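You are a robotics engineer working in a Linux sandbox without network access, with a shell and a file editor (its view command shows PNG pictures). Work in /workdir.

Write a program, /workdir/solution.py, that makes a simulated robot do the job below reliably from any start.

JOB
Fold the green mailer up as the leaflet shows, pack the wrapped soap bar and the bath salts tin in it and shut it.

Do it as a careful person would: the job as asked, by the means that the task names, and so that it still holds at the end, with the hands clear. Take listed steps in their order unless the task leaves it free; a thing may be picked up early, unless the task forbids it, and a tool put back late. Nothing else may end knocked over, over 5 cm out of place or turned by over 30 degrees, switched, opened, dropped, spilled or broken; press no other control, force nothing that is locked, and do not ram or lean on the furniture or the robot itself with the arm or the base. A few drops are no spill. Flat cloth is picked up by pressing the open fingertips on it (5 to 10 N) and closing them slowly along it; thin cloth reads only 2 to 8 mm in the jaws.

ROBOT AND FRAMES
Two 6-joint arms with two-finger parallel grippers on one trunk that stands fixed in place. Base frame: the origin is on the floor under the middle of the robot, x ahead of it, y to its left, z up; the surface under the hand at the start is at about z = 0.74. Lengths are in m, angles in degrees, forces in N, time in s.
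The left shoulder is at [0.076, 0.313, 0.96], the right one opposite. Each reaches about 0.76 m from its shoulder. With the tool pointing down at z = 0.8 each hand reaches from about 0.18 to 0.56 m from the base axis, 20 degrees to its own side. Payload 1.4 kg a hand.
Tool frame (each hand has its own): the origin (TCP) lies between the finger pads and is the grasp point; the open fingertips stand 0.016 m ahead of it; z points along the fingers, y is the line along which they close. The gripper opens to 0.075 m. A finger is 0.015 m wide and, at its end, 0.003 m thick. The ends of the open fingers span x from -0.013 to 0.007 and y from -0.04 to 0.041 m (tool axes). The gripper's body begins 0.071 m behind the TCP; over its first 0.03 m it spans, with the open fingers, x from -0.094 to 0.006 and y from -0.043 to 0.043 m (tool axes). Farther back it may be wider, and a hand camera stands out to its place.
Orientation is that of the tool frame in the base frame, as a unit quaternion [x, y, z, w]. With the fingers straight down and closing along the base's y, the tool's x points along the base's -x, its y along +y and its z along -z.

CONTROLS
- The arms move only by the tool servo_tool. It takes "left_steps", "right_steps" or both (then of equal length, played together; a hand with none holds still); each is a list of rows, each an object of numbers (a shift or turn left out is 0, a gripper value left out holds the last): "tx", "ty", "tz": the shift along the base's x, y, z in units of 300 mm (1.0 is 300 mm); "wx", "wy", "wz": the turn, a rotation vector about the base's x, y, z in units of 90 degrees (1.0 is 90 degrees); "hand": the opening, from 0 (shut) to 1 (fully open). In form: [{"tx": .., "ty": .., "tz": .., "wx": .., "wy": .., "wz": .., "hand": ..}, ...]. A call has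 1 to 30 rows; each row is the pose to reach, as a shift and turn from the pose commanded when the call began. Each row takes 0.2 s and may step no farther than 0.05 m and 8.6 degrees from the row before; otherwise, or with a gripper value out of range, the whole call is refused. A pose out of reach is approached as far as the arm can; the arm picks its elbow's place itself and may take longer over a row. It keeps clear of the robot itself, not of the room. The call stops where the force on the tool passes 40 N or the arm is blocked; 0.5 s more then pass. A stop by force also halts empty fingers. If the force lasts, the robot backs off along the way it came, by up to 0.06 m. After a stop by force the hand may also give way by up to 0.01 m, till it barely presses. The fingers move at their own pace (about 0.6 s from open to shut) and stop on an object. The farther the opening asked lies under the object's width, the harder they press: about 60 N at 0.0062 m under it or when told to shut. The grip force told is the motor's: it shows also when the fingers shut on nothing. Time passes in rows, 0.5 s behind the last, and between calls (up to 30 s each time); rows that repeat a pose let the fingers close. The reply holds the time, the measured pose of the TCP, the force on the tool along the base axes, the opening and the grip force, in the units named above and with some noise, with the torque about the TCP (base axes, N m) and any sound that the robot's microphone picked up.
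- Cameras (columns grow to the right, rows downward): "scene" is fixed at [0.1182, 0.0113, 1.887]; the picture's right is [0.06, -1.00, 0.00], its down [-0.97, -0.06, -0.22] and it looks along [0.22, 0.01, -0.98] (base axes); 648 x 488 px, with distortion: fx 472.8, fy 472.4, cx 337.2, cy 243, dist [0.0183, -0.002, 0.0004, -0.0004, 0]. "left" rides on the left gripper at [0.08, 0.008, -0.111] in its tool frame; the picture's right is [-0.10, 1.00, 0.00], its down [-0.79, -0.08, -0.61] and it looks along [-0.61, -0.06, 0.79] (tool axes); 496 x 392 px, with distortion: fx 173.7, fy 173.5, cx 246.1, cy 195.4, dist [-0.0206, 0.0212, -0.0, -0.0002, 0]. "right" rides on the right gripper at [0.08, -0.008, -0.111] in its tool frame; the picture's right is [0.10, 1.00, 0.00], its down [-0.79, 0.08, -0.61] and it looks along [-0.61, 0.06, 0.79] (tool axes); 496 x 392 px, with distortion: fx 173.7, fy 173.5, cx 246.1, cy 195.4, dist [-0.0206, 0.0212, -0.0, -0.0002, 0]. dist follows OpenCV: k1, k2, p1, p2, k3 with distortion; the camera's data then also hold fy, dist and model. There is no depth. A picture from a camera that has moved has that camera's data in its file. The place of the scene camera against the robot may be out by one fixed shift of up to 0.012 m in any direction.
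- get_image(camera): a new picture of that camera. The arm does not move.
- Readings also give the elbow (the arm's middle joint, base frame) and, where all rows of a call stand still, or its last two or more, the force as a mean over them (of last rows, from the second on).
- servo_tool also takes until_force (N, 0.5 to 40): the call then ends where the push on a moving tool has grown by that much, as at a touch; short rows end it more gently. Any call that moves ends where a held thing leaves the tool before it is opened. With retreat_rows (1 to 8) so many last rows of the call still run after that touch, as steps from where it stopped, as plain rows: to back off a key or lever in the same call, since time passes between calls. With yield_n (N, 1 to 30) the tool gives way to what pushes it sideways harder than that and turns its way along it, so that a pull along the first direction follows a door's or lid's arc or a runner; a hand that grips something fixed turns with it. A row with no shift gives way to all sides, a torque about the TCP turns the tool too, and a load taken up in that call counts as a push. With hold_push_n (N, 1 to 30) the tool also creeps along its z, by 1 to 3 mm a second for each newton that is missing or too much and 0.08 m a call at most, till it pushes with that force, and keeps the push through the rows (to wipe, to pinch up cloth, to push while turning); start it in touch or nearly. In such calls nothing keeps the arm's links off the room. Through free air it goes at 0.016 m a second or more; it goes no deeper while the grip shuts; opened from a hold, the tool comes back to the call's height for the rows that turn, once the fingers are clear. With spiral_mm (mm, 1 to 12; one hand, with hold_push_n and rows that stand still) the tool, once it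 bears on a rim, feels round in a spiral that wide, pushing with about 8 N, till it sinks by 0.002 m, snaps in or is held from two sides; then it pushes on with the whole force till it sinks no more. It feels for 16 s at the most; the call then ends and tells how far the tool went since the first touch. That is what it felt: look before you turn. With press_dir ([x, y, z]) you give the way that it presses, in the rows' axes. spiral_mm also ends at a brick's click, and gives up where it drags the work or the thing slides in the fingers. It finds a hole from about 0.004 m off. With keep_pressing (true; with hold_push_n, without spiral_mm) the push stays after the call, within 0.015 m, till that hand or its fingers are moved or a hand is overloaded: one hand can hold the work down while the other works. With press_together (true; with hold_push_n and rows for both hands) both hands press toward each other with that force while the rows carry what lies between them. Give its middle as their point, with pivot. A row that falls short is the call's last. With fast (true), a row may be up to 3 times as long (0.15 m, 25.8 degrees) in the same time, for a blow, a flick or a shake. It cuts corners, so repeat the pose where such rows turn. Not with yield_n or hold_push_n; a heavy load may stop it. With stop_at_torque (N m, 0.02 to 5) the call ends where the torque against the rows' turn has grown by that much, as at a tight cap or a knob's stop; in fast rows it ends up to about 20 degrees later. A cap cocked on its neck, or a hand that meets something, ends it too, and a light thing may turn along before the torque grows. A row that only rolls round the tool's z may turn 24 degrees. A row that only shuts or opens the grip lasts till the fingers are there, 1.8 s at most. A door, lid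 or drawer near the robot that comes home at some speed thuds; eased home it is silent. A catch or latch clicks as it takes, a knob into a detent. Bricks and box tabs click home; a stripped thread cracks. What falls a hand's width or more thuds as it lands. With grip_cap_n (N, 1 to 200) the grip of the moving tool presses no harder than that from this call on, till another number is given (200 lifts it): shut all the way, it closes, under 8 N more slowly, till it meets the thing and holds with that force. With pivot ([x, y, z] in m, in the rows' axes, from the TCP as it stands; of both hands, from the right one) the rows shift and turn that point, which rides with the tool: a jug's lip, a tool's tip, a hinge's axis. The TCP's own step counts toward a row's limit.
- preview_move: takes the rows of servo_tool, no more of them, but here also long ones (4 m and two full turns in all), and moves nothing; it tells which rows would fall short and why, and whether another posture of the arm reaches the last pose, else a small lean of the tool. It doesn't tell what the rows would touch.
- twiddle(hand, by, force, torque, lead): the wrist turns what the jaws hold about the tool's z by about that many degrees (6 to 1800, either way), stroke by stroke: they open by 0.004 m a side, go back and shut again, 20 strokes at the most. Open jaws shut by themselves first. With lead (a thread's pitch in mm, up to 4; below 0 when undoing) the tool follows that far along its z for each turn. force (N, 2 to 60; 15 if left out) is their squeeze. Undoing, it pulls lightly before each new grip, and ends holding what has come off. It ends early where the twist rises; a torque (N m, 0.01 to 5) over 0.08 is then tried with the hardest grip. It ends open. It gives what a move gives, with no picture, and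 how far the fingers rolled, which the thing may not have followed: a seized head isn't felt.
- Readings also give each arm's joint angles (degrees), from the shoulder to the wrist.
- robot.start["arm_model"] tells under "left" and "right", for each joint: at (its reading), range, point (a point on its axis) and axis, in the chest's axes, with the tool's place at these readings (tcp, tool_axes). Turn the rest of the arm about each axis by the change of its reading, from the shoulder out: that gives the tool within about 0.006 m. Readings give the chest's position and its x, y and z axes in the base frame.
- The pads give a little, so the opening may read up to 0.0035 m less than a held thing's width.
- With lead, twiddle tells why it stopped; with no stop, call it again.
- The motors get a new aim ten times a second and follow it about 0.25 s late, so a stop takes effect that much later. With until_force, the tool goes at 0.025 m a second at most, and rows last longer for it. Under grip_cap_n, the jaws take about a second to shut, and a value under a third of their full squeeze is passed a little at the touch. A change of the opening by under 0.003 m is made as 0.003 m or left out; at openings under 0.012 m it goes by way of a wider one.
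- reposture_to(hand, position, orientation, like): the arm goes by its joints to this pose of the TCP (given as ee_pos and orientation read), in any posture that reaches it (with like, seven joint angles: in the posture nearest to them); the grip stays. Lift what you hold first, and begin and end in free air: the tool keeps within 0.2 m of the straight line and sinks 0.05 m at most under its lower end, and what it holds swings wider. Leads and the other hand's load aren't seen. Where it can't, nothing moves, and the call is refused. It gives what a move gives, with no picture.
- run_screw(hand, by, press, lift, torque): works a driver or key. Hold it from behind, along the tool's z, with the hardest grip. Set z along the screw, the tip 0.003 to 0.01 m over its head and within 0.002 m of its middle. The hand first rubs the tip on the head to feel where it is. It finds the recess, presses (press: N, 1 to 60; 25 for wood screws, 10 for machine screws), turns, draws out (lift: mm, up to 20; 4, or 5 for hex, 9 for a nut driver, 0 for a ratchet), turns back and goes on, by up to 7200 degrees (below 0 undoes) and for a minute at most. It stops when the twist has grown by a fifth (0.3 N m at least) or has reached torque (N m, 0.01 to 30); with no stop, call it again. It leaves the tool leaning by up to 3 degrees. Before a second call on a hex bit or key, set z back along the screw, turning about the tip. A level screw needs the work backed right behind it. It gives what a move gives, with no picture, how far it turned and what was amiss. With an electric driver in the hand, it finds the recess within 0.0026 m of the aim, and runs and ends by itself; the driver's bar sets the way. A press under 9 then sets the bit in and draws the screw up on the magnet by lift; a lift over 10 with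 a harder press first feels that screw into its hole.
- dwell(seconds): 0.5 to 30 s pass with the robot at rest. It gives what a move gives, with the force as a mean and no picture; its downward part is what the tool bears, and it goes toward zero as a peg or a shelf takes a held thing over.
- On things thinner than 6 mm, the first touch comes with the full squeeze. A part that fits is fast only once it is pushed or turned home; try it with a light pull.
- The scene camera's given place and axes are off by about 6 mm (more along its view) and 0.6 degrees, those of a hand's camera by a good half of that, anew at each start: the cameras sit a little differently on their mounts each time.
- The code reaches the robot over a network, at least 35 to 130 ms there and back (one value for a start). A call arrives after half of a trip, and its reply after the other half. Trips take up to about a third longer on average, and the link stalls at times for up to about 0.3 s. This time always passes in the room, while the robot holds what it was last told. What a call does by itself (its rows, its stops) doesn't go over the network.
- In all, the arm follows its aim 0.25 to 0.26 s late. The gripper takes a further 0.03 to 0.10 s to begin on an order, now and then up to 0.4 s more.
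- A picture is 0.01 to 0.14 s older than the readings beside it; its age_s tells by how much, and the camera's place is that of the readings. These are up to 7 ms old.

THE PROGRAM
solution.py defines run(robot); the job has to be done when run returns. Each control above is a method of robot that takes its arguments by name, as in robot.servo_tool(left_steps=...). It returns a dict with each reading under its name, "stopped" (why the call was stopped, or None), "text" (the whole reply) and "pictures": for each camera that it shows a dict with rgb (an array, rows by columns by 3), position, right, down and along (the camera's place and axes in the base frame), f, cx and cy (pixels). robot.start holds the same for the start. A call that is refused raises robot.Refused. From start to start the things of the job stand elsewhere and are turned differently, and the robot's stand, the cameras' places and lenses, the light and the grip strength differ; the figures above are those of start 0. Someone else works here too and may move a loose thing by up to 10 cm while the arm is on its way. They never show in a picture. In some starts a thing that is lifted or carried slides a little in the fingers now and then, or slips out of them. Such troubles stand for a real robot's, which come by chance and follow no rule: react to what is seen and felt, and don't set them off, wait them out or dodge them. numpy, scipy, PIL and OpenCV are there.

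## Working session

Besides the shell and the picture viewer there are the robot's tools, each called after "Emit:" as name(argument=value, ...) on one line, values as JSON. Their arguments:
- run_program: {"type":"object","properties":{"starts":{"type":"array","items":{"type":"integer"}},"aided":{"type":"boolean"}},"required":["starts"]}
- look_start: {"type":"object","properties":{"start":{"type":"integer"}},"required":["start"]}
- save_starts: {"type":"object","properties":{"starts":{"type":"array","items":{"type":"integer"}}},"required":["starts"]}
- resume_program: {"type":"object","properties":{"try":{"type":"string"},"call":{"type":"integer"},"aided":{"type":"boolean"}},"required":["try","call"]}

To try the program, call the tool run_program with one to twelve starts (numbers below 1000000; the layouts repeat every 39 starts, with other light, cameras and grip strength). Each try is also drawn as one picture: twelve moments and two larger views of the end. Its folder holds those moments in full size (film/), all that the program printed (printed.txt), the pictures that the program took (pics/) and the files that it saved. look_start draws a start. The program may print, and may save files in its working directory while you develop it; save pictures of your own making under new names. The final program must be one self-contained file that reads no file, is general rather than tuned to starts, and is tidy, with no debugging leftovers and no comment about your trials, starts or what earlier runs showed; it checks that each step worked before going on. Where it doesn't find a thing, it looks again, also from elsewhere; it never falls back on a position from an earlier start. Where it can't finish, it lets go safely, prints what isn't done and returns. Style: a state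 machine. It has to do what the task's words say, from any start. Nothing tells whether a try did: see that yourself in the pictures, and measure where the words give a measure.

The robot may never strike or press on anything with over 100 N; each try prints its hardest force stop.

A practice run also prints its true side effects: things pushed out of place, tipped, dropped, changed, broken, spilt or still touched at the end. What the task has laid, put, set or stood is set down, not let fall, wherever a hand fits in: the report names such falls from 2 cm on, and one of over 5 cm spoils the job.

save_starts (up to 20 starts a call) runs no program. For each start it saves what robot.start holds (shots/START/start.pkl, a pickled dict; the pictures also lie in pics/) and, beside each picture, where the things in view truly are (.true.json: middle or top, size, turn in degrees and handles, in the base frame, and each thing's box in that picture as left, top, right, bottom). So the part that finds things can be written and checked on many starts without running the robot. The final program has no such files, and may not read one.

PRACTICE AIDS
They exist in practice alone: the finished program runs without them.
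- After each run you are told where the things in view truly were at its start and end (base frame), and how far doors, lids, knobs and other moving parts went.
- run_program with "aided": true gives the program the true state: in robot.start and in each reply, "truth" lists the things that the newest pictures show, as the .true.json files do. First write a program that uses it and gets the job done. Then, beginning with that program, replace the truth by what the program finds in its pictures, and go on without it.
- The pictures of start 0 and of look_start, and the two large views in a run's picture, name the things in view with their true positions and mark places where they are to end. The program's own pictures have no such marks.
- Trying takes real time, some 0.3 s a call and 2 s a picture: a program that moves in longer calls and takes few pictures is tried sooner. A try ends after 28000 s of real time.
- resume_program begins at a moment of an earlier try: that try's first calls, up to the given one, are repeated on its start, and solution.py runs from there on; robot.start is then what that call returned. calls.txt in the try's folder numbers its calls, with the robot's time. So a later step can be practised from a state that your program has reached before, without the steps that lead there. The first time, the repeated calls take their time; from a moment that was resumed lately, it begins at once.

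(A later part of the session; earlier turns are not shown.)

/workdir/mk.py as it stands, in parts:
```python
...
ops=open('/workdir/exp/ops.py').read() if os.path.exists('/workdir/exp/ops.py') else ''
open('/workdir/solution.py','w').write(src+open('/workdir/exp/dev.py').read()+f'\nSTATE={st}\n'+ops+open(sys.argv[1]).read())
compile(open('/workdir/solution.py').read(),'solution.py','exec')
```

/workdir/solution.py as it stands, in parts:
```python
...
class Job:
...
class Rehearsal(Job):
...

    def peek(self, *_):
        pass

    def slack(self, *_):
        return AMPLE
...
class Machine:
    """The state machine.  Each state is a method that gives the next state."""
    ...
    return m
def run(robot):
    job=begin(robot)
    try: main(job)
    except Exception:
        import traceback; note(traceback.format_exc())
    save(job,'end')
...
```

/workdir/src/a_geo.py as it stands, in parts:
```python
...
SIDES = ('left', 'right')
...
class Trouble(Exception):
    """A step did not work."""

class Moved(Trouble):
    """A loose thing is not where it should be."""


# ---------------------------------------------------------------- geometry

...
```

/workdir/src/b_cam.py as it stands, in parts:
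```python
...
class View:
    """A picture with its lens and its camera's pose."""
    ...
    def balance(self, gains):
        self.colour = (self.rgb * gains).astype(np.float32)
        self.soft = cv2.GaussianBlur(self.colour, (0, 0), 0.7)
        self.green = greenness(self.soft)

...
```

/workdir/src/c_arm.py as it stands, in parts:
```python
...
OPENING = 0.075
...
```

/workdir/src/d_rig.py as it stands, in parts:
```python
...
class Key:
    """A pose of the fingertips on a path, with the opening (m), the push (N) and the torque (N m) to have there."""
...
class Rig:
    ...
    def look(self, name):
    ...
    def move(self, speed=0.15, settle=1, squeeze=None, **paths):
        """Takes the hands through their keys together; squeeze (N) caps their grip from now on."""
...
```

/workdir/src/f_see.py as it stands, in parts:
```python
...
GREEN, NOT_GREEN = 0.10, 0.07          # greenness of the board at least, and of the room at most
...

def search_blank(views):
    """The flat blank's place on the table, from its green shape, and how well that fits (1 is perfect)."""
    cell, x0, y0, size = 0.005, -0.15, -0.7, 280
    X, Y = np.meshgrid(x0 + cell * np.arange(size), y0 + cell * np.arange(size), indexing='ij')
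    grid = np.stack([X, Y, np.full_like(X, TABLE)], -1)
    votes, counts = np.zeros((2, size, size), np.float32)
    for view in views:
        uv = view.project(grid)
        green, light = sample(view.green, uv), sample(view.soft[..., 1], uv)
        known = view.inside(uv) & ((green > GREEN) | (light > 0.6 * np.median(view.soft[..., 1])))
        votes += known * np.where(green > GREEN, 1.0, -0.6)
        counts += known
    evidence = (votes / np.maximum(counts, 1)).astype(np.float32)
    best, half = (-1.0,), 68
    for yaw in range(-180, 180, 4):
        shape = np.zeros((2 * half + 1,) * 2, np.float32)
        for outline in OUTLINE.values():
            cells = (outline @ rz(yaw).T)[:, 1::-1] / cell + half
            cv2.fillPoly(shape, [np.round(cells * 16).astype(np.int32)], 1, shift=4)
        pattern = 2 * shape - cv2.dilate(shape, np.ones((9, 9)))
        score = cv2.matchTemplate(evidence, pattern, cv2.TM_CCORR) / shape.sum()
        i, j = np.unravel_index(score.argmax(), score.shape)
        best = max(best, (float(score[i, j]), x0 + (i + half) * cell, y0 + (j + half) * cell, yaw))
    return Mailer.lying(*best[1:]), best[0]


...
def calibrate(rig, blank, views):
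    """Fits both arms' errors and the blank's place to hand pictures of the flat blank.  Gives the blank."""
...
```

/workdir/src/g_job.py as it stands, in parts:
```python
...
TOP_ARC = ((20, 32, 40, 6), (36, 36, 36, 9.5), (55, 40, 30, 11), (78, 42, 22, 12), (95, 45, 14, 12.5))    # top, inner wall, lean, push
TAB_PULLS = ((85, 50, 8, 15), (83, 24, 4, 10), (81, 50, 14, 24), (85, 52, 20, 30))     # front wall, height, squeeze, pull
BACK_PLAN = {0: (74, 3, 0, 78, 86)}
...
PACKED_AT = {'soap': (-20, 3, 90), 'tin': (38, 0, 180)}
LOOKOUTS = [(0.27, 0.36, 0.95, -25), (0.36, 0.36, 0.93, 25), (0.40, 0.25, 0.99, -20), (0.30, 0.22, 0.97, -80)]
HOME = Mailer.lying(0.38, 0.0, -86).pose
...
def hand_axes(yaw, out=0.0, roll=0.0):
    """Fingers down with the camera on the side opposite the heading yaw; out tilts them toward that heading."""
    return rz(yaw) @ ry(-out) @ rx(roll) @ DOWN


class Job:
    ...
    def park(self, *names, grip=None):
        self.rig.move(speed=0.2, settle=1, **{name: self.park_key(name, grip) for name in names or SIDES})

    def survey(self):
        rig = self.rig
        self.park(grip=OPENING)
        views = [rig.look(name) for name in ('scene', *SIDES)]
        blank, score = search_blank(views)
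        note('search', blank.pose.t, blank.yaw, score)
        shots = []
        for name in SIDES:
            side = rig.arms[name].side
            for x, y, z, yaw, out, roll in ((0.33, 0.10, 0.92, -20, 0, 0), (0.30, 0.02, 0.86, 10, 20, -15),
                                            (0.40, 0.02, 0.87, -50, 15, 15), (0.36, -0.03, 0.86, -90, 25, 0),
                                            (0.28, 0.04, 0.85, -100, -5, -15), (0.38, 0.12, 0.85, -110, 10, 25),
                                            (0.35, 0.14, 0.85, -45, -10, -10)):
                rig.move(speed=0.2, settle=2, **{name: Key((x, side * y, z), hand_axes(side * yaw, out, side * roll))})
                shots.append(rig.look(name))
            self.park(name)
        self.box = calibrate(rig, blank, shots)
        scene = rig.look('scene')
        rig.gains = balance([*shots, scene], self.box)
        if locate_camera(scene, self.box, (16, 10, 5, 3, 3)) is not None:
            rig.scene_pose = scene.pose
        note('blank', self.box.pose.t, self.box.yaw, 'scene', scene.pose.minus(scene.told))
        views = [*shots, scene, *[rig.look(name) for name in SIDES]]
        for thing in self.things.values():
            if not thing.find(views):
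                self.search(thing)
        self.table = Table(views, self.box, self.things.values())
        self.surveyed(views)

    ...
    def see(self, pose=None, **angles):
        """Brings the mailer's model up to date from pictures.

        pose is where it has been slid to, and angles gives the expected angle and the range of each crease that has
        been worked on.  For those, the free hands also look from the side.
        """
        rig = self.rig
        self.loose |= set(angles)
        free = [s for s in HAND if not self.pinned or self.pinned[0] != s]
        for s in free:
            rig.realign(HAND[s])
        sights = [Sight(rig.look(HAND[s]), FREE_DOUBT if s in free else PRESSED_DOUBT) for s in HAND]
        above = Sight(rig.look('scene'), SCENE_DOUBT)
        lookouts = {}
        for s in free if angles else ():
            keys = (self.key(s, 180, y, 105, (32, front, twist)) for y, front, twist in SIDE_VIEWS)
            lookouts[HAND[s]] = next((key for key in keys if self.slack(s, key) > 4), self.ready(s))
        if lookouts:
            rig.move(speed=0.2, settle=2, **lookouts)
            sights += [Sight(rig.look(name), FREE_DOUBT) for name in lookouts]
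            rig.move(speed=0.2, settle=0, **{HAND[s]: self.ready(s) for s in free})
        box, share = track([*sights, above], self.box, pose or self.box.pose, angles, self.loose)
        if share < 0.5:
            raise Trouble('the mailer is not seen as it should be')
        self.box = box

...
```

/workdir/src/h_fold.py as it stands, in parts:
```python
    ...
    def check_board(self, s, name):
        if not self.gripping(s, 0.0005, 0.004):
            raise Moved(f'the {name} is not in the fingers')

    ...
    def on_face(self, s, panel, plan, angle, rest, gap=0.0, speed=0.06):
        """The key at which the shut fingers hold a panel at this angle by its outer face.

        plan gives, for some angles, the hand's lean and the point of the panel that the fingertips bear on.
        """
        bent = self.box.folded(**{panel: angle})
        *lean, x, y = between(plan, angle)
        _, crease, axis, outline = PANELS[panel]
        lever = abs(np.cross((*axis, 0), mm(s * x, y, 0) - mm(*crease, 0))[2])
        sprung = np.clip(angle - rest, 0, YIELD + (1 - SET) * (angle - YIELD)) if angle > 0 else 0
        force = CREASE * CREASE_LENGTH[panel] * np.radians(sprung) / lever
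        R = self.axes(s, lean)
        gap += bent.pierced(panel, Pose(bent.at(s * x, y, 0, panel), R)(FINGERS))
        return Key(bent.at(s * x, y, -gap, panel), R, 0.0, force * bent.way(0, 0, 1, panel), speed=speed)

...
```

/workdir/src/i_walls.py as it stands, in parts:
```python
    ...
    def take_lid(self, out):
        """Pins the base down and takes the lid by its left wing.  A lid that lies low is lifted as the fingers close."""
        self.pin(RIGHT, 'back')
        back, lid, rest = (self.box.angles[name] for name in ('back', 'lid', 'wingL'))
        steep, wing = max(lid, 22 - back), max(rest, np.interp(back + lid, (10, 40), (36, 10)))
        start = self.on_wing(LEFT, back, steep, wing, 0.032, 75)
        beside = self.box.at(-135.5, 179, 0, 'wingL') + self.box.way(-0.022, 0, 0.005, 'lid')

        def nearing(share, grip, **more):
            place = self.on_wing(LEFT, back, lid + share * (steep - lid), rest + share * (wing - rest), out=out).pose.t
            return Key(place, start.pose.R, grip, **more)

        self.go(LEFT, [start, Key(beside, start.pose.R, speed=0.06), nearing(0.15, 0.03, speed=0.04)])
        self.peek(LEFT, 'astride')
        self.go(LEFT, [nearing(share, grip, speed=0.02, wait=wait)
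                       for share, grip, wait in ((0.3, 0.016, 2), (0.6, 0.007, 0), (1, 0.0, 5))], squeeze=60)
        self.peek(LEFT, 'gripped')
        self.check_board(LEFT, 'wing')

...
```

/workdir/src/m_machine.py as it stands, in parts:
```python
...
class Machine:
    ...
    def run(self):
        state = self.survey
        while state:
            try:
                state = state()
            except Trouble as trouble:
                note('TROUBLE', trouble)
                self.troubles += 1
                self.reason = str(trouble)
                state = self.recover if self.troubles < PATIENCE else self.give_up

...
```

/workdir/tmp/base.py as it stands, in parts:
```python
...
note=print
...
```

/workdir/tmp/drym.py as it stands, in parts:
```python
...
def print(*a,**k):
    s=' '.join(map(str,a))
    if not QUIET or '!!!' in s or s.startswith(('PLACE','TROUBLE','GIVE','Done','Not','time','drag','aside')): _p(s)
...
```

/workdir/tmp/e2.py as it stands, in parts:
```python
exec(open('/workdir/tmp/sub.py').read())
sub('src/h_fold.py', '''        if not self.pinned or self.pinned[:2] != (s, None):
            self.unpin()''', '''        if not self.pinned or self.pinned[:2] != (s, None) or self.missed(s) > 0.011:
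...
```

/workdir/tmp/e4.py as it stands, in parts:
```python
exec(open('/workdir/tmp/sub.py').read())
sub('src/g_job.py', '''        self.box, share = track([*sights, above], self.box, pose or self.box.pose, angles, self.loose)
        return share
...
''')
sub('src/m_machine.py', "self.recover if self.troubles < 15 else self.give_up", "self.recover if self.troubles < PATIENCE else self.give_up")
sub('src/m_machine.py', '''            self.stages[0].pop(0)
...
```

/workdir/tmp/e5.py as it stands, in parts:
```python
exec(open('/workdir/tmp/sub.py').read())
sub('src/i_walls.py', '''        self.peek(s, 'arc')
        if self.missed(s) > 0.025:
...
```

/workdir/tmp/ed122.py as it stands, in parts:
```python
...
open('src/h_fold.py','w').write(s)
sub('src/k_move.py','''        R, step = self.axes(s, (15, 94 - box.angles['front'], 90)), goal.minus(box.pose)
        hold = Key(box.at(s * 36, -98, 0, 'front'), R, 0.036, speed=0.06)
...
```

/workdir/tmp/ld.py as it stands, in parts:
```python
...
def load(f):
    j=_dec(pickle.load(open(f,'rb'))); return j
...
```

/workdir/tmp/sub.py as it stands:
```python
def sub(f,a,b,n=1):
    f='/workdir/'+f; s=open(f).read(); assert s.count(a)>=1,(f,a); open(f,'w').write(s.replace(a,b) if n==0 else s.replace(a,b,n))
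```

```bash
cd /workdir && cat > tmp/e139.py <<'EOF'
exec(open('/workdir/tmp/sub.py').read())
sub('src/i_walls.py', "np.interp(back + lid, (10, 40), (36, 10))", "np.interp(back + lid, (10, 60), (36, 10))")
sub('src/g_job.py', "TAB_PULLS = ((85, 50, 8, 15), (83, 24, 4, 10), (81, 50, 14, 24), (85, 52, 20, 30))     # front wall, height, squeeze, pull",
 "TAB_PULLS = ((85, 50, 8, 15), (83, 24, 4, 10), (81, 50, 14, 24),       # front wall's angle, height, squeeze, pull\n             (85, 52, 20, 30), (88, 52, 24, 32), (83, 52, 16, 30))")
for f in ('src/h_fold.py','src/k_move.py'):
    sub(f,'raise Moved(','raise Trouble(',0)
sub('src/a_geo.py','''class Moved(Trouble):
    """A loose thing is not where it should be."""


''','')
sub('src/m_machine.py',"            except Trouble as trouble:\n","            except (Trouble, ValueError, cv2.error) as trouble:       # a fit to a poor picture may fail outright\n")
EOF
python3 tmp/e139.py && cat src/f_table.py && cat tmp/ld.py && ls runs/137_start44 runs/137_start44/pics | head -70
```

```text
# ---------------------------------------------------------------- seeing the table and the things on it

class Grid:
    """Level cells at one height; rows run along x and columns along y."""

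    def __init__(self, centre, half, cell, z=TABLE):
        self.cell = cell
        self.xs, self.ys = (c + cell * np.arange(-round(h / cell), round(h / cell) + 1) for c, h in zip(centre, half))
        X, Y = np.meshgrid(self.xs, self.ys, indexing='ij')
        self.points = np.stack([X, Y, np.full_like(X, z)], -1)

    def cover(self, polygons):
        """1 in the cells under these polygons, else 0."""
        mask = np.zeros(self.points.shape[:2], np.float32)
        for polygon in polygons:
            cells = (polygon[:, :2] - self.points[0, 0, :2])[:, ::-1] / self.cell
            cv2.fillPoly(mask, [np.round(cells * 16).astype(np.int32)], 1, shift=4)
        return mask


def whole_table(z=TABLE):
    return Grid((0.5, 0), (0.4, 0.68), 0.005, z)


def grown(mask, cells):
    return cv2.dilate(mask.astype(np.float32), np.ones((2 * cells + 1,) * 2))


def balance(views, blank):
    """Finds each camera's colour gains from the table round the blank, and applies them to these views."""
    grid = whole_table()
    under = grid.cover(blank.outlines())
    ring, gains = grown(under, 12) > grown(under, 3), {}
    for name in {view.name for view in views}:
        seen = np.vstack([view.colours(grid.points)[ring] for view in views if view.name == name])
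        seen = seen[seen[:, 1] > 0.7 * np.percentile(seen[seen[:, 1] > 0, 1], 70)]
        gains[name] = TABLE_COLOUR / np.median(seen, axis=0)
    for view in views:
        view.balance(gains[view.name])
    return gains


class Table:
    """For each y, the stretch of x over which the table top is free: from its near edge to what stands at the back."""

    def __init__(self, views, blank, things):
        grid = whole_table()
        colours = np.array([view.colours(grid.points) for view in views])
        lit = colours[..., 1] > 65
        like = lit & (np.abs(greenness(colours) - greenness(TABLE_COLOUR)) < 0.011)
        share = cv2.blur(like.sum(0) / np.maximum(lit.sum(0), 1), (3, 3))
        loose = grown(grid.cover([thing.outline() for thing in things]), 5)
        under = grown(grid.cover(blank.outlines()), 2)
        free = (share > 0.45) | (loose > 0)
        middle = np.searchsorted(grid.xs, np.clip(blank.pose.t[0], 0.33, 0.42))
        blocked = cv2.morphologyEx((~free & (under == 0)).astype(np.uint8), cv2.MORPH_OPEN, np.ones((4, 4))) > 0
        blocked[0] = blocked[-1] = True
        self.ys = grid.ys
        self.far = minimum_filter1d(median_filter(grid.xs[middle + blocked[middle:].argmax(0)], 7), 5)
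        edges = grid.xs[middle - blocked[middle::-1].argmax(0)]
        self.near = np.percentile(edges[np.abs(grid.ys) < 0.4], 60)

    def clearance(self, points, radii=0.0):
        """How far balls about these points keep from what stands at the back, which leans away as it rises."""
        sideways = np.linspace(-0.06, 0.06, 13)
        far = np.interp(points[:, 1:2] + sideways, self.ys, self.far) + 0.4 * np.maximum(points[:, 2:] - TABLE, 0)
        return (np.hypot(np.maximum(far - points[:, :1], 0), sideways).min(1) - radii).min()


class Thing:
    """The soap bar, known by the brown band on its top, or the round purple tin."""
    HEIGHT = 0.018

    def __init__(self, name, side, width):
        self.name, self.side, self.width, self.round = name, side, width, name == 'tin'
        self.shape = np.array([rz(a) @ vec(width / 2, 0, 0) for a in range(0, 360, 20)] if self.round else
                              [vec(0.035 * x, width / 2 * y, 0) for x, y in ((1, 1), (-1, 1), (-1, -1), (1, -1))])
        self.pose = None

    def outline(self):
        return self.pose(self.shape)

    def marks(self, view, grid):
        """From 1 where the view shows the thing's colour to -1 where it shows another; 0 where it is dark."""
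        colours = view.colours(grid.points)
        green, warm = greenness(colours), warmth(colours)
        beyond = np.minimum(-0.02 - green, 0.015 - warm) / 0.012 if self.round else \
            np.minimum((warm - 0.068) / 0.025, (0.03 - green) / 0.01)
        return (np.clip(beyond, -1, 1) * (colours.sum(-1) > 170)).astype(np.float32)

    def hints(self, views):
        """The places on the table that show most of the thing's colour, best first."""
        grid = whole_table(TABLE + self.HEIGHT)
        marks = np.array([self.marks(view, grid) for view in views])
        share = np.maximum(marks, 0).sum(0) / ((marks != 0).sum(0) + 1)
        score = cv2.GaussianBlur(share, (0, 0), 2.5) - 1.5 * cv2.GaussianBlur(share, (0, 0), 8)
        peaks = (score > grown(score, 8) - 1e-6) & (score > 0.02) & (grid.points[..., 0] > BODY_FRONT)
        return grid.points[peaks][np.argsort(-score[peaks])][:4]

    def fit(self, views, near, reach=0.018, weight=0.15):
        """How well the thing fits within reach of a place (1 is perfect), and its best pose there.

        weight is the doubt that the views have to outweigh.
        """
        top, cell, half = vec(near[0], near[1], TABLE + self.HEIGHT), 0.0015, 44
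        grid, stencil = Grid(top, (reach + half * cell,) * 2, cell, top[2]), Grid((0, 0), (half * cell,) * 2, cell)
        yaws, scores = [0] if self.round else range(0, 180, 3), 0.0
        for view in views:
            marks, ray = self.marks(view, grid), view.pose.t - top
            share = unit(ray)[2] ** 3 * min(1.5, view.f[0] / np.linalg.norm(ray) / 600)
            foot = np.clip(ray * self.HEIGHT / (ray[2] + self.HEIGHT), -0.03, 0.03)
            maps = []
            for yaw in yaws:
                corners = np.vstack([self.shape, self.shape + foot]) if self.round else self.shape * vec(1, 0.37, 0)
                inner = stencil.cover([cv2.convexHull((corners @ rz(yaw).T)[:, :2].astype(np.float32))[:, 0]])
                ring = grown(inner, 5) - inner
                maps.append(cv2.matchTemplate(marks, inner / inner.sum() - ring / ring.sum(), cv2.TM_CCORR) / 2)
            scores += share * np.array(maps)
            weight += share * np.sqrt((marks != 0)[half // 2:-half // 2, half // 2:-half // 2].mean())
        k, i, j = np.unravel_index(scores.argmax(), scores.shape)
        return float(scores.max() / weight), Pose((grid.xs[i + half], grid.ys[j + half], TABLE), rz(yaws[k]))

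    def find(self, views):
        """Looks for the thing all over the table, and tells whether it was found."""
        score, pose = max((self.fit(views, hint) for hint in self.hints(views)), key=lambda fit: fit[0], default=(0, None))
        if score > 0.3:
            self.pose = pose
        return score > 0.3


exec(open('/workdir/tmp/base.py').read())
_src=open('/workdir/exp/dev.py').read()
exec(_src[:_src.index('def save(')].replace("def note(","def _note("))
def load(f):
    j=_dec(pickle.load(open(f,'rb'))); return j
def hand_cloud(grip=0.0):
    F=FINGERS.copy(); F[:,1]+=np.sign(F[:,1])*grip/2
    up=np.array([mm(x,y*(np.interp(z,(55,87),(24,36))+grip*500),-z) for z in range(58,87,4) for y in (-1,0,1) for x in np.linspace(np.interp(z,(55,87),(-72,-94)),6,12)])
    body=np.array([mm(x,y,-z) for z in (87,102,117) for y in np.linspace(-43,43,9) for x in np.linspace(-94,6,11)])
    sph=np.array([unit(v) for v in itertools.product((-1,0,1),repeat=3) if any(v)])
    balls=np.vstack([b[:3]+sph*b[3] for b in (mm(80,0,-127,24),mm(45,0,-125,15),mm(-44,0,-150,38),mm(-44,0,-200,38),mm(-44,0,-250,38))])
    return np.vstack([F,up,body,balls])
from scipy.spatial import cKDTree
_PTS={}
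for n in NAMES:
    lo,hi=OUTLINE[n].min(0),OUTLINE[n].max(0); G=np.array([(x,y,0) for x in np.arange(lo[0],hi[0]+1e-9,0.002) for y in np.arange(lo[1],hi[1]+1e-9,0.002)])
    _PTS[n]=G[panel_at(G)==NAMES.index(n)]
def cloud(box,names): return np.vstack([box.panels[n](_PTS[n]) for n in names])
def dist(A,B): return 1000*cKDTree(B).query(A)[0].min()
runs/137_start44:
calls.txt
film
film.png
log.txt
pics
printed.txt
see_0063.pkl
see_0094.pkl
see_0108.pkl
see_0118.pkl
see_0126.pkl
see_0134.pkl
see_0138.pkl
see_0142.pkl
see_0154.pkl
see_0158.pkl
see_0170.pkl
see_0174.pkl
see_0186.pkl
see_0190.pkl
see_0202.pkl
see_0206.pkl
see_0217.pkl
see_0227.pkl
see_0235.pkl
see_0239.pkl
see_0243.pkl
see_0257.pkl
see_0262.pkl
see_0274.pkl
see_0282.pkl
see_0294.pkl
see_0307.pkl
see_0315.pkl
see_0319.pkl
see_0326.pkl
see_0336.pkl
see_0349.pkl
see_0354.pkl
see_0366.pkl
see_0373.pkl
see_0381.pkl
see_0399.pkl
see_0404.pkl
see_0416.pkl
see_0423.pkl
see_0442.pkl
see_0451.pkl
see_0455.pkl
see_0462.pkl
see_0474.pkl
see_0485.pkl
see_0499.pkl
see_0507.pkl
see_0518.pkl
see_0532.pkl
see_0541.pkl
see_0545.pkl
see_0553.pkl
see_0561.pkl
see_0569.pkl
see_0576.pkl
see_0590.pkl
see_0608.pkl
solution.py
state_138.pkl
state_154.pkl
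state_170.pkl
state_186.pkl
```

```bash
cd /workdir && cat > tmp/e139b.py <<'EOF'
exec(open('/workdir/tmp/sub.py').read())
s=open('src/g_job.py').read()
a=s.index("    def survey(self):"); b=s.index("        rig.gains = balance(")
s=s[:a]+'''    def survey(self):
        """Finds the blank, measures the arms and the cameras against it, and finds the things and the free table."""
        rig, shots = self.rig, []
        rig.gains = {}
        self.park(grip=OPENING)
        first = [rig.look(name) for name in ('scene', *SIDES)]
        for name in SIDES:
            side = rig.arms[name].side
            for x, y, z, yaw, out, roll in SURVEY_VIEWS:
                rig.move(speed=0.2, settle=2, **{name: Key((x, side * y, z), hand_axes(side * yaw, out, side * roll))})
                shots.append(rig.look(name))
            self.park(name)
        scene = rig.look('scene')
        if green_has_moved(first[0], scene):
            raise Trouble('the blank was moved')
        blank, score = search_blank(first)
        if score < 0.45:
            blank, score = search_blank([*first, *shots])
        note('search', blank.pose.t, blank.yaw, score)
        self.box = calibrate(rig, blank, shots)
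'''+s[b:]
s=s.replace("LOOKOUTS = [","""SURVEY_VIEWS = ((0.33, 0.10, 0.92, -20, 0, 0), (0.30, 0.02, 0.86, 10, 20, -15), (0.40, 0.02, 0.87, -50, 15, 15),
                (0.36, -0.03, 0.86, -90, 25, 0), (0.28, 0.04, 0.85, -100, -5, -15), (0.38, 0.12, 0.85, -110, 10, 25),
                (0.35, 0.14, 0.85, -45, -10, -10))
LOOKOUTS = [""",1)
open('src/g_job.py','w').write(s)
sub('src/f_see.py','def search_blank(views):','''def green_has_moved(before, after):
    """Whether two pictures from one place show the green board in different places."""
    changed = ((before.green > GREEN) & (after.green < NOT_GREEN)) | ((after.green > GREEN) & (before.green < NOT_GREEN))
    lit = np.minimum(before.soft[..., 1], after.soft[..., 1]) > 60
    return cv2.erode((changed & lit).astype(np.uint8), np.ones((2, 2))).sum() > 120


def search_blank(views):''')
EOF
python3 tmp/e139b.py && ls runs/137_start44/pics | head -30; cat tmp/base.py; ls runs/137_start44/pics | wc -l
```

```text
000_left.json
000_left.png
000_right.json
000_right.png
000_scene.json
000_scene.png
002_scene.json
002_scene.png
003_left.json
003_left.png
004_right.json
004_right.png
006_left.json
006_left.png
009_left.json
009_left.png
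011_left.json
011_left.png
014_left.json
014_left.png
016_left.json
016_left.png
018_left.json
018_left.png
021_left.json
021_left.png
024_right.json
024_right.png
027_right.json
027_right.png
import pickle,glob,sys,json
exec(''.join(open(f).read() for f in sorted(glob.glob('/workdir/src/[a-y]_*.py'))))
np.set_printoptions(precision=3,suppress=True,linewidth=200)
note=print
def loadview(f):
    d=pickle.load(open(f,'rb'))
    v=View(dict(rgb=d['rgb'],position=d['t'],right=d['R'][:,0],down=d['R'][:,1],along=d['R'][:,2],f=d['f'][0],fy=d['f'][1],cx=d['c'][0],cy=d['c'][1],dist=d['k']),d['name']); v.d=d
    if 'q' in d and d['name']!='scene': v.q=d['q'][d['name']]
    return v
def startof(s): return pickle.load(open(f'/workdir/shots/{s}/start.pkl','rb'))
def mkview(d):
    v=View(dict(rgb=d['rgb'],position=d['t'],right=d['R'][:,0],down=d['R'][:,1],along=d['R'][:,2],f=d['f'][0],fy=d['f'][1],cx=d['c'][0],cy=d['c'][1],dist=d['k']),d['name']); v.d=d; return v
def survey(s):
    L=pickle.load(open(sorted(glob.glob(f'/workdir/runs/*_start{s}/survey.pkl'))[-1],'rb')); (t,yaw),T=L[-1],L[-2]
    B=Mailer.lying(t[0],t[1],yaw); m=T['green mailer']; shift=B.pose@Mailer.lying(*m['centre'][:2],m['yaw']).pose.inverse()
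    return [mkview(d) for d in L[:-2]],B,T,shift
488
```

```bash
cd /workdir && cat > tmp/t139.py <<'EOF'
exec(open('/workdir/tmp/base.py').read())
from PIL import Image
import os
def V(f):
    d=json.load(open(f.replace('.png','.json'))); d=dict(d); d['rgb']=np.array(Image.open(f).convert('RGB'))
    return View(d,'scene')
def cnt(before,after):
    changed = ((before.green > GREEN) & (after.green < NOT_GREEN)) | ((after.green > GREEN) & (before.green < NOT_GREEN))
    lit = np.minimum(before.soft[..., 1], after.soft[..., 1]) > 60
    return cv2.erode((changed & lit).astype(np.uint8), np.ones((2, 2))).sum()
for r in sorted(glob.glob('runs/13[457]_start*')):
    fs=sorted(glob.glob(r+'/pics/*_scene.png'))
    if len(fs)<3: continue
    a,b=V(fs[1]),V(fs[2]); out=[cnt(a,b)]
    m=a.green>GREEN
    for sh in (2,4,8):
        # shift only the green board
        d=json.load(open(fs[2].replace('.png','.json'))); rgb=np.array(Image.open(fs[2]).convert('RGB'))
        d['rgb']=np.where(cv2.dilate(m.astype(np.uint8),np.ones((21,21)))[...,None]>0,np.roll(rgb,sh,0),rgb); out.append(cnt(a,View(d,'scene')))
    print(r,os.path.basename(fs[1]),os.path.basename(fs[2]),out,m.sum(),np.median(a.soft[m],0))
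EOF
OMP_NUM_THREADS=1 python3 tmp/t139.py
```

```text
runs/134_start1 002_scene.png 041_scene.png [np.uint64(0), np.uint64(4), np.uint64(920), np.uint64(3564)] 22650 [ 74.245 116.178  88.818]
runs/134_start3 002_scene.png 042_scene.png [np.uint64(0), np.uint64(24), np.uint64(1153), np.uint64(4065)] 28854 [ 72.556 107.996  75.279]
runs/134_start4 002_scene.png 042_scene.png [np.uint64(0), np.uint64(31), np.uint64(800), np.uint64(3016)] 18631 [53.408 77.857 52.618]
runs/134_start5 002_scene.png 041_scene.png [np.uint64(25), np.uint64(51), np.uint64(1185), np.uint64(3939)] 27205 [ 69.295 105.81   74.22 ]
runs/134_start6 002_scene.png 042_scene.png [np.uint64(0), np.uint64(23), np.uint64(934), np.uint64(3299)] 15765 [ 81.713 116.259  77.637]
runs/134_start7 002_scene.png 043_scene.png [np.uint64(0), np.uint64(12), np.uint64(436), np.uint64(1848)] 7387 [ 73.94  119.642  90.82 ]
runs/135_start1 002_scene.png 041_scene.png [np.uint64(0), np.uint64(5), np.uint64(922), np.uint64(3559)] 22664 [ 74.25  116.183  88.817]
runs/135_start10 002_scene.png 041_scene.png [np.uint64(0), np.uint64(32), np.uint64(1196), np.uint64(3767)] 22313 [ 68.41  101.416  66.891]
runs/135_start13 002_scene.png 041_scene.png [np.uint64(45), np.uint64(43), np.uint64(824), np.uint64(3517)] 18411 [ 67.692 103.303  69.923]
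runs/135_start26 002_scene.png 041_scene.png [np.uint64(0), np.uint64(7), np.uint64(933), np.uint64(3243)] 27519 [ 70.556 103.243  71.107]
runs/135_start5 002_scene.png 041_scene.png [np.uint64(0), np.uint64(32), np.uint64(1175), np.uint64(3920)] 27205 [ 69.295 105.81   74.22 ]
runs/135_start7 002_scene.png 043_scene.png [np.uint64(0), np.uint64(13), np.uint64(438), np.uint64(1856)] 7381 [ 73.893 119.573  90.741]
runs/135_start8 002_scene.png 041_scene.png [np.uint64(0), np.uint64(10), np.uint64(908), np.uint64(3318)] 17117 [ 72.762 110.874  77.556]
runs/135_start9 002_scene.png 042_scene.png [np.uint64(0), np.uint64(31), np.uint64(800), np.uint64(2985)] 15607 [64.966 98.677 67.128]
runs/137_start39 002_scene.png 042_scene.png [np.uint64(0), np.uint64(49), np.uint64(1507), np.uint64(4692)] 35285 [ 65.352 100.529  70.798]
runs/137_start41 002_scene.png 042_scene.png [np.uint64(0), np.uint64(84), np.uint64(1722), np.uint64(5301)] 37180 [ 93.663 130.857  87.3  ]
runs/137_start44 002_scene.png 041_scene.png [np.uint64(0), np.uint64(14), np.uint64(831), np.uint64(3016)] 18633 [ 65.816 101.363  73.707]
runs/137_start50 002_scene.png 041_scene.png [np.uint64(0), np.uint64(25), np.uint64(1220), np.uint64(4055)] 23097 [ 69.094 102.869  65.863]
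runs/137_start51 002_scene.png 041_scene.png [np.uint64(0), np.uint64(23), np.uint64(927), np.uint64(3472)] 18801 [ 67.447 105.67   77.095]
runs/137_start53 002_scene.png 041_scene.png [np.uint64(0), np.uint64(4), np.uint64(1315), np.uint64(4466)] 36755 [ 91.047 127.324  84.196]
runs/137_start54 002_scene.png 042_scene.png [np.uint64(0), np.uint64(39), np.uint64(828), np.uint64(3371)] 21713 [58.979 89.966 61.731]
runs/137_start55 002_scene.png 041_scene.png [np.uint64(0), np.uint64(12), np.uint64(965), np.uint64(3407)] 20139 [ 69.937 101.838  72.291]
runs/137_start56 002_scene.png 042_scene.png [np.uint64(0), np.uint64(33), np.uint64(830), np.uint64(3083)] 9979 [ 70.805 106.411  75.327]
runs/137_start57 002_scene.png 042_scene.png [np.uint64(2), np.uint64(61), np.uint64(888), np.uint64(3272)] 9443 [ 80.909 118.92   79.219]
```

```bash
cd /workdir && sed -i 's/np.ones((2, 2))).sum() > 120/np.ones((2, 2))).sum() > 200/' src/f_see.py && cat > final.py <<'EOF'
#!/usr/bin/env python3
"""final.py : builds the tidy, self-contained solution.py from src/"""
import glob,re,ast,sys
src=''.join(open(f).read() for f in sorted(glob.glob('/workdir/src/[a-y]_*.py')))
src=src.replace("    def peek(self, *_):\n        pass\n\n","")
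dev=re.compile(r"\s*(note\(|self\.peek\(|rep\(|for name in SIDES: rep\(|save\(|self\.surveyed\()")
lines=[l for l in src.split('\n') if not dev.match(l)]
body='\n'.join(lines).rstrip()+'\n'
DOC='''"""Folds a roll-end mailer from its flat blank, packs a soap bar and a tin in it and shuts it.

The robot keeps a model of the mailer, made of its pose and the angle of each crease, and fits it to pictures after
every step.  The flat blank also serves to measure the errors of the arms and the cameras.  A state machine takes the
steps in the leaflet's order: it slides the mailer to where the hands have room, does a step, looks at the result,
and repeats the step or goes on.
"""
'''
END='''

def run(robot):
    Machine(Job(robot)).run()
'''
out=DOC+body+END
out=re.sub(r'\n{4,}','\n\n\n',out)
out=re.sub(r'\n\n\n(    [^ ])',r'\n\n\1',out)
compile(out,'solution.py','exec')
open('/workdir/solution.py','w').write(out)
tree=ast.parse(out)
# unused names, defs and attributes
loads={n.id for n in ast.walk(tree) if isinstance(n,ast.Name) and isinstance(n.ctx,ast.Load)}|{n.attr for n in ast.walk(tree) if isinstance(n,ast.Attribute) and isinstance(n.ctx,ast.Load)}
for n in ast.walk(tree):
    if isinstance(n,(ast.FunctionDef,ast.ClassDef)) and n.name not in loads and not n.name.startswith('__') and n.name!='run': print('unused def',n.name)
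    if isinstance(n,ast.Attribute) and isinstance(n.ctx,ast.Store) and n.attr not in loads: print('unused attr',n.attr)
for n in tree.body:
    if isinstance(n,ast.Assign):
        for t in ast.walk(n):
            if isinstance(t,ast.Name) and isinstance(t.ctx,ast.Store) and t.id not in loads: print('unused global',t.id)
for f in ast.walk(tree):
    if isinstance(f,ast.FunctionDef):
        L={n.id for n in ast.walk(f) if isinstance(n,ast.Name) and isinstance(n.ctx,ast.Load)}
        for n in ast.walk(f):
            if isinstance(n,ast.Name) and isinstance(n.ctx,ast.Store) and n.id not in L and n.id!='_': print('unused local',f.name,n.id)
        for a in f.args.args:
            if a.arg not in L and a.arg not in('self','_'): print('unused arg',f.name,a.arg)
import builtins
stores={n.id for n in ast.walk(tree) if isinstance(n,ast.Name) and isinstance(n.ctx,ast.Store)}|{n.name for n in ast.walk(tree) if isinstance(n,(ast.FunctionDef,ast.ClassDef,ast.ExceptHandler))}|{n.arg for n in ast.walk(tree) if isinstance(n,ast.arg)}|{(a.asname or a.name) for n in ast.walk(tree) if isinstance(n,(ast.Import,ast.ImportFrom)) for a in n.names}
print('undefined',{n.id for n in ast.walk(tree) if isinstance(n,ast.Name)}-stores-set(dir(builtins)))
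print(len(out.split('\n')),'lines; longest',max(map(len,out.split('\n'))))
EOF
chmod +x final.py && ./final.py && grep -n "note\|peek\|truth\|save" solution.py; awk 'length>125{print FILENAME": "FNR": "length}' solution.py
```

```text
unused global _
unused local on_face outline
unused arg move speed
unused arg move settle
unused arg move squeeze
undefined set()
2211 lines; longest 135
1967:        keys = [(s, key.carried(back)) for s in HAND for key in actor.rig.noted[HAND[s]]]
1992:    """Takes the rig's place in a rehearsal: notes the keys and moves nothing."""
1995:        self.keys, self.clicks, self.noted = dict(rig.keys), 0, {name: [] for name in SIDES}
2002:                           for other in self.noted[name][-3:]):
2003:                    self.noted[name].append(key)
solution.py: 328: 129
solution.py: 1025: 127
solution.py: 1060: 128
solution.py: 1071: 135
solution.py: 1197: 129
solution.py: 1262: 126
solution.py: 1527: 126
solution.py: 1649: 126
solution.py: 1652: 134
solution.py: 1693: 128
solution.py: 1700: 130
solution.py: 1712: 133
solution.py: 1758: 135
solution.py: 2049: 127
solution.py: 2076: 128
```

```bash
cd /workdir && cat src/e_model.py src/f_track.py
```

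```text
# ---------------------------------------------------------------- the mailer's shape

def _panels():
    """The flat blank in mm, x to the right and y toward the lid.

    For each panel: the panel it hangs on, a point of its crease, the crease's axis, its outline.
    """
    ear = [(88.4, 58.5), (137, 58.5), (139.5, 61), (139.5, 101), (115, 114.5), (88.4, 116.5)]
    notch = [(-10.5, -117.6), (-7.4, -110.2), (0, -107.1), (7.4, -110.2), (10.5, -117.6)]
    corner = [(77.7, 227.3), (77.7, 263), (76, 271.5), (71.2, 279), (64, 283.8), (55.5, 285.5)]
    panels = {
        'base': (None, None, None, [(-90.8, -56), (90.8, -56), (90.8, 56), (-90.8, 56)]),
        'front': ('base', (0, -56), (-1, 0), [(-88.4, -56), (-88.4, -117.6), *notch, (88.4, -117.6), (88.4, -56)]),
        'back': ('base', (0, 56), (1, 0), [(-88.4, 56), (88.4, 56), (88.4, 118), (-88.4, 118)]),
        'lid': ('back', (0, 118), (1, 0), [(-82.6, 118), (82.6, 118), (82.6, 227.3), (-82.6, 227.3)]),
        'tuck': ('lid', (0, 227.3), (1, 0), corner + [(-x, y) for x, y in corner[::-1]])}
    for side, s in (('R', 1), ('L', -1)):
        for name, parent, x, outline in (
                ('outer', 'base', 90.8, [(90.8, -56), (152.8, -56), (152.8, 56), (90.8, 56)]),
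                ('top', 'outer' + side, 152.8, [(152.8, -53.6), (157.6, -53.6), (157.6, 53.6), (152.8, 53.6)]),
                ('inner', 'top' + side, 157.6, [(157.6, -53.6), (217, -50.5), (217, 50.5), (157.6, 53.6)]),
                ('earF', 'front', 88.4, [(x, -y) for x, y in ear[::-1]]),
                ('earB', 'back', 88.4, ear),
                ('wing', 'lid', 82.6, [(82.6, 122), (95, 124), (110, 134), (124, 150), (135.5, 167), (135.5, 204),
                                       (82.6, 223.5)])):
            panels[name + side] = (parent, (s * x, 0), (0, -s), [(s * a, b) for a, b in outline[::s]])
    return panels


PANELS = _panels()
NAMES = list(PANELS)
OUTLINE = {name: np.array([mm(x, y, 0) for x, y in panel[3]]) for name, panel in PANELS.items()}


def _along(outline, step):
    """Points along an outline, and its direction at each."""
    points, ways = [], []
    for a, b in zip(outline, np.roll(outline, -1, 0)):
        count = max(1, int(np.linalg.norm(b - a) / step))
        points += [a + (b - a) * (k + 0.5) / count for k in range(count)]
        ways += [unit(b - a)] * count
    return np.array(points), np.array(ways)


_RIMS = [_along(OUTLINE[name], 0.005) for name in NAMES]
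RIM, RIM_WAY = (np.vstack(part) for part in zip(*_RIMS))
RIM_PANEL = np.concatenate([np.full(len(points), i) for i, (points, _) in enumerate(_RIMS)])
FINE_OUTLINE = {name: np.array([a + (b - a) * k / 4 for a, b in zip(Q, np.roll(Q, -1, 0)) for k in range(4)])
                for name, Q in OUTLINE.items()}


def _flat_map():
    numbers = np.full((640, 640), -1, np.int16)
    for i, name in enumerate(NAMES):
        cv2.fillPoly(numbers, [np.round((OUTLINE[name][:, :2] * 1000 + 320) * 16).astype(np.int32)], i, shift=4)
    return numbers


def panel_at(points, numbers=_flat_map()):
    """The number of the panel at each of these points of the flat blank, or -1."""
    cells = np.clip(points[..., :2] * 1000 + 320.5, 0, 639).astype(int)
    return numbers[cells[..., 1], cells[..., 0]]


def lineage(name):
    """A panel and those that it hangs on."""
    return [name] + lineage(PANELS[name][0]) if name else []


RIM_CUT = panel_at(RIM + 0.0018 * np.cross(RIM_WAY, UP)) < 0            # cut edges, as against creases
RIM_HANGS_ON = np.array([[crease in lineage(name) for crease in NAMES] for name in NAMES])[RIM_PANEL]


class Mailer:
    """The mailer's pose and the angle of each crease, in degrees from flat."""

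    def __init__(self, pose, angles=None):
        self.pose = pose
        self.angles = {name: 0.0 for name in NAMES[1:]} | (angles or {})
        self.panels = {'base': pose}
        for name, (parent, point, axis, _) in list(PANELS.items())[1:]:
            R, point = turn((*axis, 0), self.angles[name]), mm(*point, 0)
            self.panels[name] = self.panels[parent] @ Pose(point - R @ point, R)
        self.R = np.array([panel.R for panel in self.panels.values()])
        self.t = np.array([panel.t for panel in self.panels.values()])

    @staticmethod
    def lying(x, y, yaw, angles=None):
        return Mailer(Pose((x, y, TABLE + CARD / 2), rz(yaw)), angles)

    @property
    def yaw(self):
        return heading(self.pose.R[:, 0])

    def folded(self, **angles):
        return Mailer(self.pose, self.angles | angles)

    def at(self, x, y, z=0.0, panel='base'):
        """The place of a point given in mm in a panel's flat coordinates."""
        return self.panels[panel](mm(x, y, z))

    def way(self, x, y, z=0.0, panel='base'):
        return self.panels[panel].R @ vec(x, y, z)

    def outlines(self):
        return [self.panels[name](OUTLINE[name]) for name in NAMES]

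    def pierced(self, panel, points):
        """How far (mm) these points reach through a panel from its outer face."""
        local = self.panels[panel].inverse()(points)
        hull = cv2.convexHull(OUTLINE[panel][:, :2].astype(np.float32))[:, 0]
        edge, to = np.roll(hull, -1, 0) - hull, local[:, None, :2] - hull
        within = (edge[:, 0] * to[..., 1] >= edge[:, 1] * to[..., 0]).all(1)
        return 1000 * (local[within, 2].max(initial=0) + CARD / 2)

    def rim(self, chosen=slice(None)):
        """Points along all outlines, and the outlines' direction there."""
        R, t = self.R[RIM_PANEL[chosen]], self.t[RIM_PANEL[chosen]]
        return np.einsum('nij,nj->ni', R, RIM[chosen]) + t, np.einsum('nij,nj->ni', R, RIM_WAY[chosen])

    def hides(self, points, eye):
        """Which of these points a panel hides from the eye."""
        local, eye = (points - self.t[:, None]) @ self.R, (eye - self.t[:, None]) @ self.R
        beyond = local[..., 2] * np.sign(eye[..., 2]) < -0.7 * CARD
        crossing = eye + (local - eye) * (eye[..., 2] / np.where(beyond, eye[..., 2] - local[..., 2], 1))[..., None]
        return (beyond & (panel_at(crossing) == np.arange(len(NAMES))[:, None])).any(0)

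    def silhouette(self, view):
        mask = np.zeros((view.h, view.w), np.uint8)
        for name in NAMES:
            points = (view.pose.inverse() @ self.panels[name])(FINE_OUTLINE[name])
            points = points[points[:, 2] > 0.01]
            if len(points) > 2:
                cv2.fillPoly(mask, [np.round(view.lens(points) * 16).astype(np.int32)], 1, shift=4)
        return mask


# ---------------------------------------------------------------- following the mailer as it is folded

class Sight:
    """A view made ready to be compared with the mailer.  doubt is the uncertainty of its pose (m, degrees)."""

    def __init__(self, view, doubt):
        self.view, self.told = view, view.pose
        self.doubt = np.repeat([doubt[0], np.radians(doubt[1])], 3)
        light, plain = view.soft[..., 1], view.green < 0.085
        robot = (light < 72) & (warmth(view.soft) < 0.04) | (light > 175) & (view.name == 'scene')
        self.covered = cv2.morphologyEx((plain & robot).astype(np.float32), cv2.MORPH_OPEN, np.ones((4, 4)))
        self.vote = (np.where(plain, -1, 1) * (1 - self.covered)).astype(np.float32)

    def edges(self, mailer, mask):
        """The rim points at which the green should be seen to end: numbers, places, picture places and normals."""
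        view, (points, ways) = self.view, mailer.rim()
        faces, eye = mailer.R[RIM_PANEL, :, 2], view.pose.t - points
        facing, far = np.sign((faces * eye).sum(1))[:, None], np.linalg.norm(eye, axis=1)
        cut_pixels = RIM_CUT * (np.cross(ways, faces) * eye).sum(1) * CARD * view.f[0] / far ** 2
        points = points + faces * facing * CARD / 2
        uv = view.project(points)
        along = view.project(points + ways * 1e-3) - uv
        normals = facing * along[:, ::-1] * vec(-1, 1) / (np.linalg.norm(along, axis=1)[:, None] + 1e-9)
        behind = sample(mask, (uv + 2.5 * normals)[None])[0]
        covered = sample(self.covered, np.stack([uv - 2 * normals, uv + 2 * normals])).max(0)
        seen = np.flatnonzero(((cut_pixels > 0.45) | (behind == 0)) & (covered < 0.3) & view.inside(uv, 4)
                              & (eye @ view.pose.R[:, 2] < -0.02))
        seen = seen[~mailer.hides(points[seen], view.pose.t)]
        return seen, points[seen], uv[seen], normals[seen]

    def drops(self, uv, normals, reach):
        """How clearly (0 to 1) the green ends within reach pixels of each place, and how far out."""
        if not len(uv):
            return np.zeros(0), np.zeros(0)
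        s = np.arange(-reach - 1.5, reach + 1.6, 0.5)
        line = uv[:, None] + normals[:, None] * s[None, :, None]
        green, free = sample(self.view.green, line), sample(self.covered, line + 1.5 * normals[:, None]) < 0.3
        drop = (green[:, :-4] - green[:, 4:]) * (green[:, :-4] > 0.075) * free[:, 4:]
        rows, s = np.arange(len(uv)), s[2:-2]
        nearness = np.exp(-0.5 * (s / reach) ** 2)
        best = (np.minimum(drop, 0.04 + drop / 8) * nearness)[:, 1:-1].argmax(1) + 1
        before, peak, after = (drop[rows, best + k] for k in (-1, 0, 1))
        offset = s[best] + np.clip(0.25 * (after - before) / np.maximum(2 * peak - before - after, 1e-4), -0.5, 0.5)
        return np.clip(peak / 0.03 - 0.4, 0, 1) * nearness[best] ** 0.5, offset

    def agreement(self, mailer, reach=2.0):
        """How well this mailer agrees with the picture: a score, and the clearness of each edge point."""
        mask = mailer.silhouette(self.view)
        clear = self.drops(*self.edges(mailer, mask)[2:], reach)[0]
        pixel = 100 * np.linalg.norm(self.view.pose.t - mailer.pose.t) / self.view.f[0]
        return (clear - 0.3).sum() + 0.25 * pixel ** 2 * cv2.mean(self.vote * mask)[0] * mask.size, clear


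def refine(sights, mailer, spreads, reaches):
    """Fits the mailer's pose, the creases named in spreads and the cameras' poses to the edges in the pictures."""
    loose, first = [NAMES.index(name) for name in spreads], mailer
    size = 3 + len(loose)
    spread = np.concatenate([(0.02, 0.02, 0.2), np.radians(list(spreads.values())), *[s.doubt for s in sights]])
    x = np.concatenate([np.zeros(size), *[s.view.pose.minus(s.told) for s in sights]])
    for reach in reaches:
        H, g = np.diag(spread ** -2.0), -x / spread ** 2
        hinges = [(mailer.at(*PANELS[name][1], 0, name), mailer.way(*PANELS[name][2], 0, name)) for name in spreads]
        for k, sight in enumerate(sights):
            view = sight.view
            seen, points, uv, normals = sight.edges(mailer, mailer.silhouette(view))
            clear, offset = sight.drops(uv, normals, reach)
            slope = np.stack([((view.project(points + d) - uv) * normals).sum(1) for d in 1e-4 * np.eye(3)], 1) / 1e-4
            J = np.zeros((len(seen), len(x)))
            J[:, :2], J[:, 2] = slope[:, :2], np.cross(points - mailer.pose.t, slope)[:, 2]
            for j, (point, axis) in enumerate(hinges):
                J[:, 3 + j] = RIM_HANGS_ON[seen, loose[j]] * (np.cross(points - point, slope) @ axis)
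            J[:, size + 6 * k:size + 6 * k + 6] = -np.hstack([slope, np.cross(points - view.pose.t, slope)])
            variance = 0.6 ** 2 + (0.0008 * np.linalg.norm(slope, axis=1)) ** 2
            weight = 0.3 * clear / (variance + offset ** 2 * min(1, 3 / reach) ** 2)
            H, g = H + J.T @ (J * weight[:, None]), g + J.T @ (weight * offset)
        x = x + np.linalg.solve(H, g)
        mailer = Mailer(first.pose.nudged(np.r_[x[:2], 0, 0, 0, x[2]]),
                        first.angles | {name: first.angles[name] + np.degrees(d) for name, d in zip(spreads, x[3:])})
        for sight, shift in zip(sights, x[size:].reshape(-1, 6)):
            sight.view.pose = sight.told.nudged(shift)
    return mailer


def likely_pose(scene, mailer):
    """Where the mailer's outline fits the view from above best, within 0.14 m and 45 degrees of its pose."""
    view, best = scene.view, (-np.inf,)
    pixel = (view.pose.t[2] - TABLE) / view.f[0]
    reach, edge = int(0.14 / pixel), 300
    vote = np.pad(scene.vote, edge)
    for yaw in range(-45, 46, 3):
        turned = Mailer(Pose(mailer.pose.t, rz(yaw) @ mailer.pose.R), mailer.angles)
        mask = turned.silhouette(view).astype(np.float32)
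        u, v, w, h = cv2.boundingRect(mask.astype(np.uint8))
        score = cv2.matchTemplate(vote[edge + v - reach:edge + v + h + reach, edge + u - reach:edge + u + w + reach],
                                  mask[v:v + h, u:u + w], cv2.TM_CCORR)
        _, top, _, place = cv2.minMaxLoc(score)
        best = max(best, (top - abs(yaw), place, yaw))
    uv = view.project(mailer.pose.t + np.array([(0, 0, 0), mm(1, 0, 0), mm(0, 1, 0)]))
    shift = np.linalg.solve((uv[1:] - uv[0]).T, np.subtract(best[1], reach))
    return Pose(mailer.pose.t + mm(*shift, 0), rz(best[2]) @ mailer.pose.R)


def track(sights, before, pose, angles, touched):
    """The mailer as the pictures show it, and the share of its edges that were found.

    pose is where it is expected, angles gives the expected angle and the range of each crease that has been worked on
    since, and touched names the creases that are no longer flat.  The last sight is the view from above.
    """
    expected = {name: (before.angles[name], 3) for name in NAMES if name in touched} | angles
    spreads, found = {name: within for name, (_, within) in expected.items()}, []

    def score(mailer):
        surprise = sum(min(4, 2 * ((mailer.angles[name] - angle) / within) ** 2) for name, (angle, within) in expected.items())
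        return sum(sight.agreement(mailer)[0] for sight in sights) - surprise

    def vary(mailer, name, trials):
        return max((mailer.folded(**{name: trial}) for trial in (mailer.angles[name], *trials)), key=score)

    hoped = before.folded(**{name: angle for name, (angle, _) in angles.items()})
    for guess in (hoped, before) if angles else (before,):
        likely = likely_pose(sights[-1], Mailer(pose, guess.angles))
        for start in (pose, likely) if gap(pose, likely) > 0.008 else (pose,):
            for sight in sights:
                sight.view.pose = sight.told
            mailer = refine(sights, Mailer(start, guess.angles), spreads, (8, 6, 4))
            for name in sorted(angles, key=NAMES.index):
                (angle, within), was = angles[name], before.angles[name]
                mailer = vary(mailer, name, np.arange(min(angle - within, was - 5), max(angle + within, was + 5), 3))
            mailer = refine(sights, mailer, spreads, (4, 3, 2))
            for name in sorted(expected, key=NAMES.index) if angles else ():
                mailer = vary(mailer, name, mailer.angles[name] + np.r_[-15, -10, -6, -3, 3, 6, 10, 15])
            mailer = refine(sights, mailer, spreads, (2, 2, 2))
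            found.append((score(mailer), mailer, [sight.view.pose for sight in sights]))
    mailer, views = max(found, key=lambda fit: fit[0])[1:]
    for sight, pose in zip(sights, views):
        sight.view.pose = pose
    for name in sorted(expected, key=NAMES.index):          # a crease may also have gone where it was not expected
        other = vary(mailer, name, np.arange(-40, 130, 5))
        if score(other) > score(mailer) + 10:
            expected[name], spreads[name] = (other.angles[name], 10), 10
            mailer = refine(sights, other, spreads, (4, 3, 2))
    return mailer, np.concatenate([sight.agreement(mailer)[1] for sight in sights]).mean()
```

```bash
cd /workdir && sed -i 's/_, crease, axis, outline = PANELS\[panel\]/_, crease, axis, _ = PANELS[panel]/' src/h_fold.py && ./final.py && cp solution.py old/final_139.py && cp -r src old/src_139 && tail -30 solution.py
```

```text
unused global _
unused arg move speed
unused arg move settle
unused arg move squeeze
undefined set()
2211 lines; longest 135

    def inspect(self):
        """Looks at what the last step has made of the mailer."""
        job = self.job
        job.see(**{name: hope for name, hope in self.outcome.items() if not job.locked(name)})
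        self.outcome = {}
        return self.choose if self.cleared else self.clear

    def recover(self):
        self.job.withdraw()
        if self.job.table is None:
            return self.survey
        following = self.inspect()
        while self.job.lost:
            self.job.search(self.job.things[self.job.lost.pop()])
        return following

    def finish(self):
        self.job.unpin()
        self.job.park()
        print('Done: the mailer is folded, packed and shut.')

    def give_up(self):
        print(f'Not done: {", ".join(dict.fromkeys(step.purpose for stage in self.stages for step in stage))} '
              f'({self.reason}).')
        self.job.withdraw()


def run(robot):
    Machine(Job(robot)).run()
```

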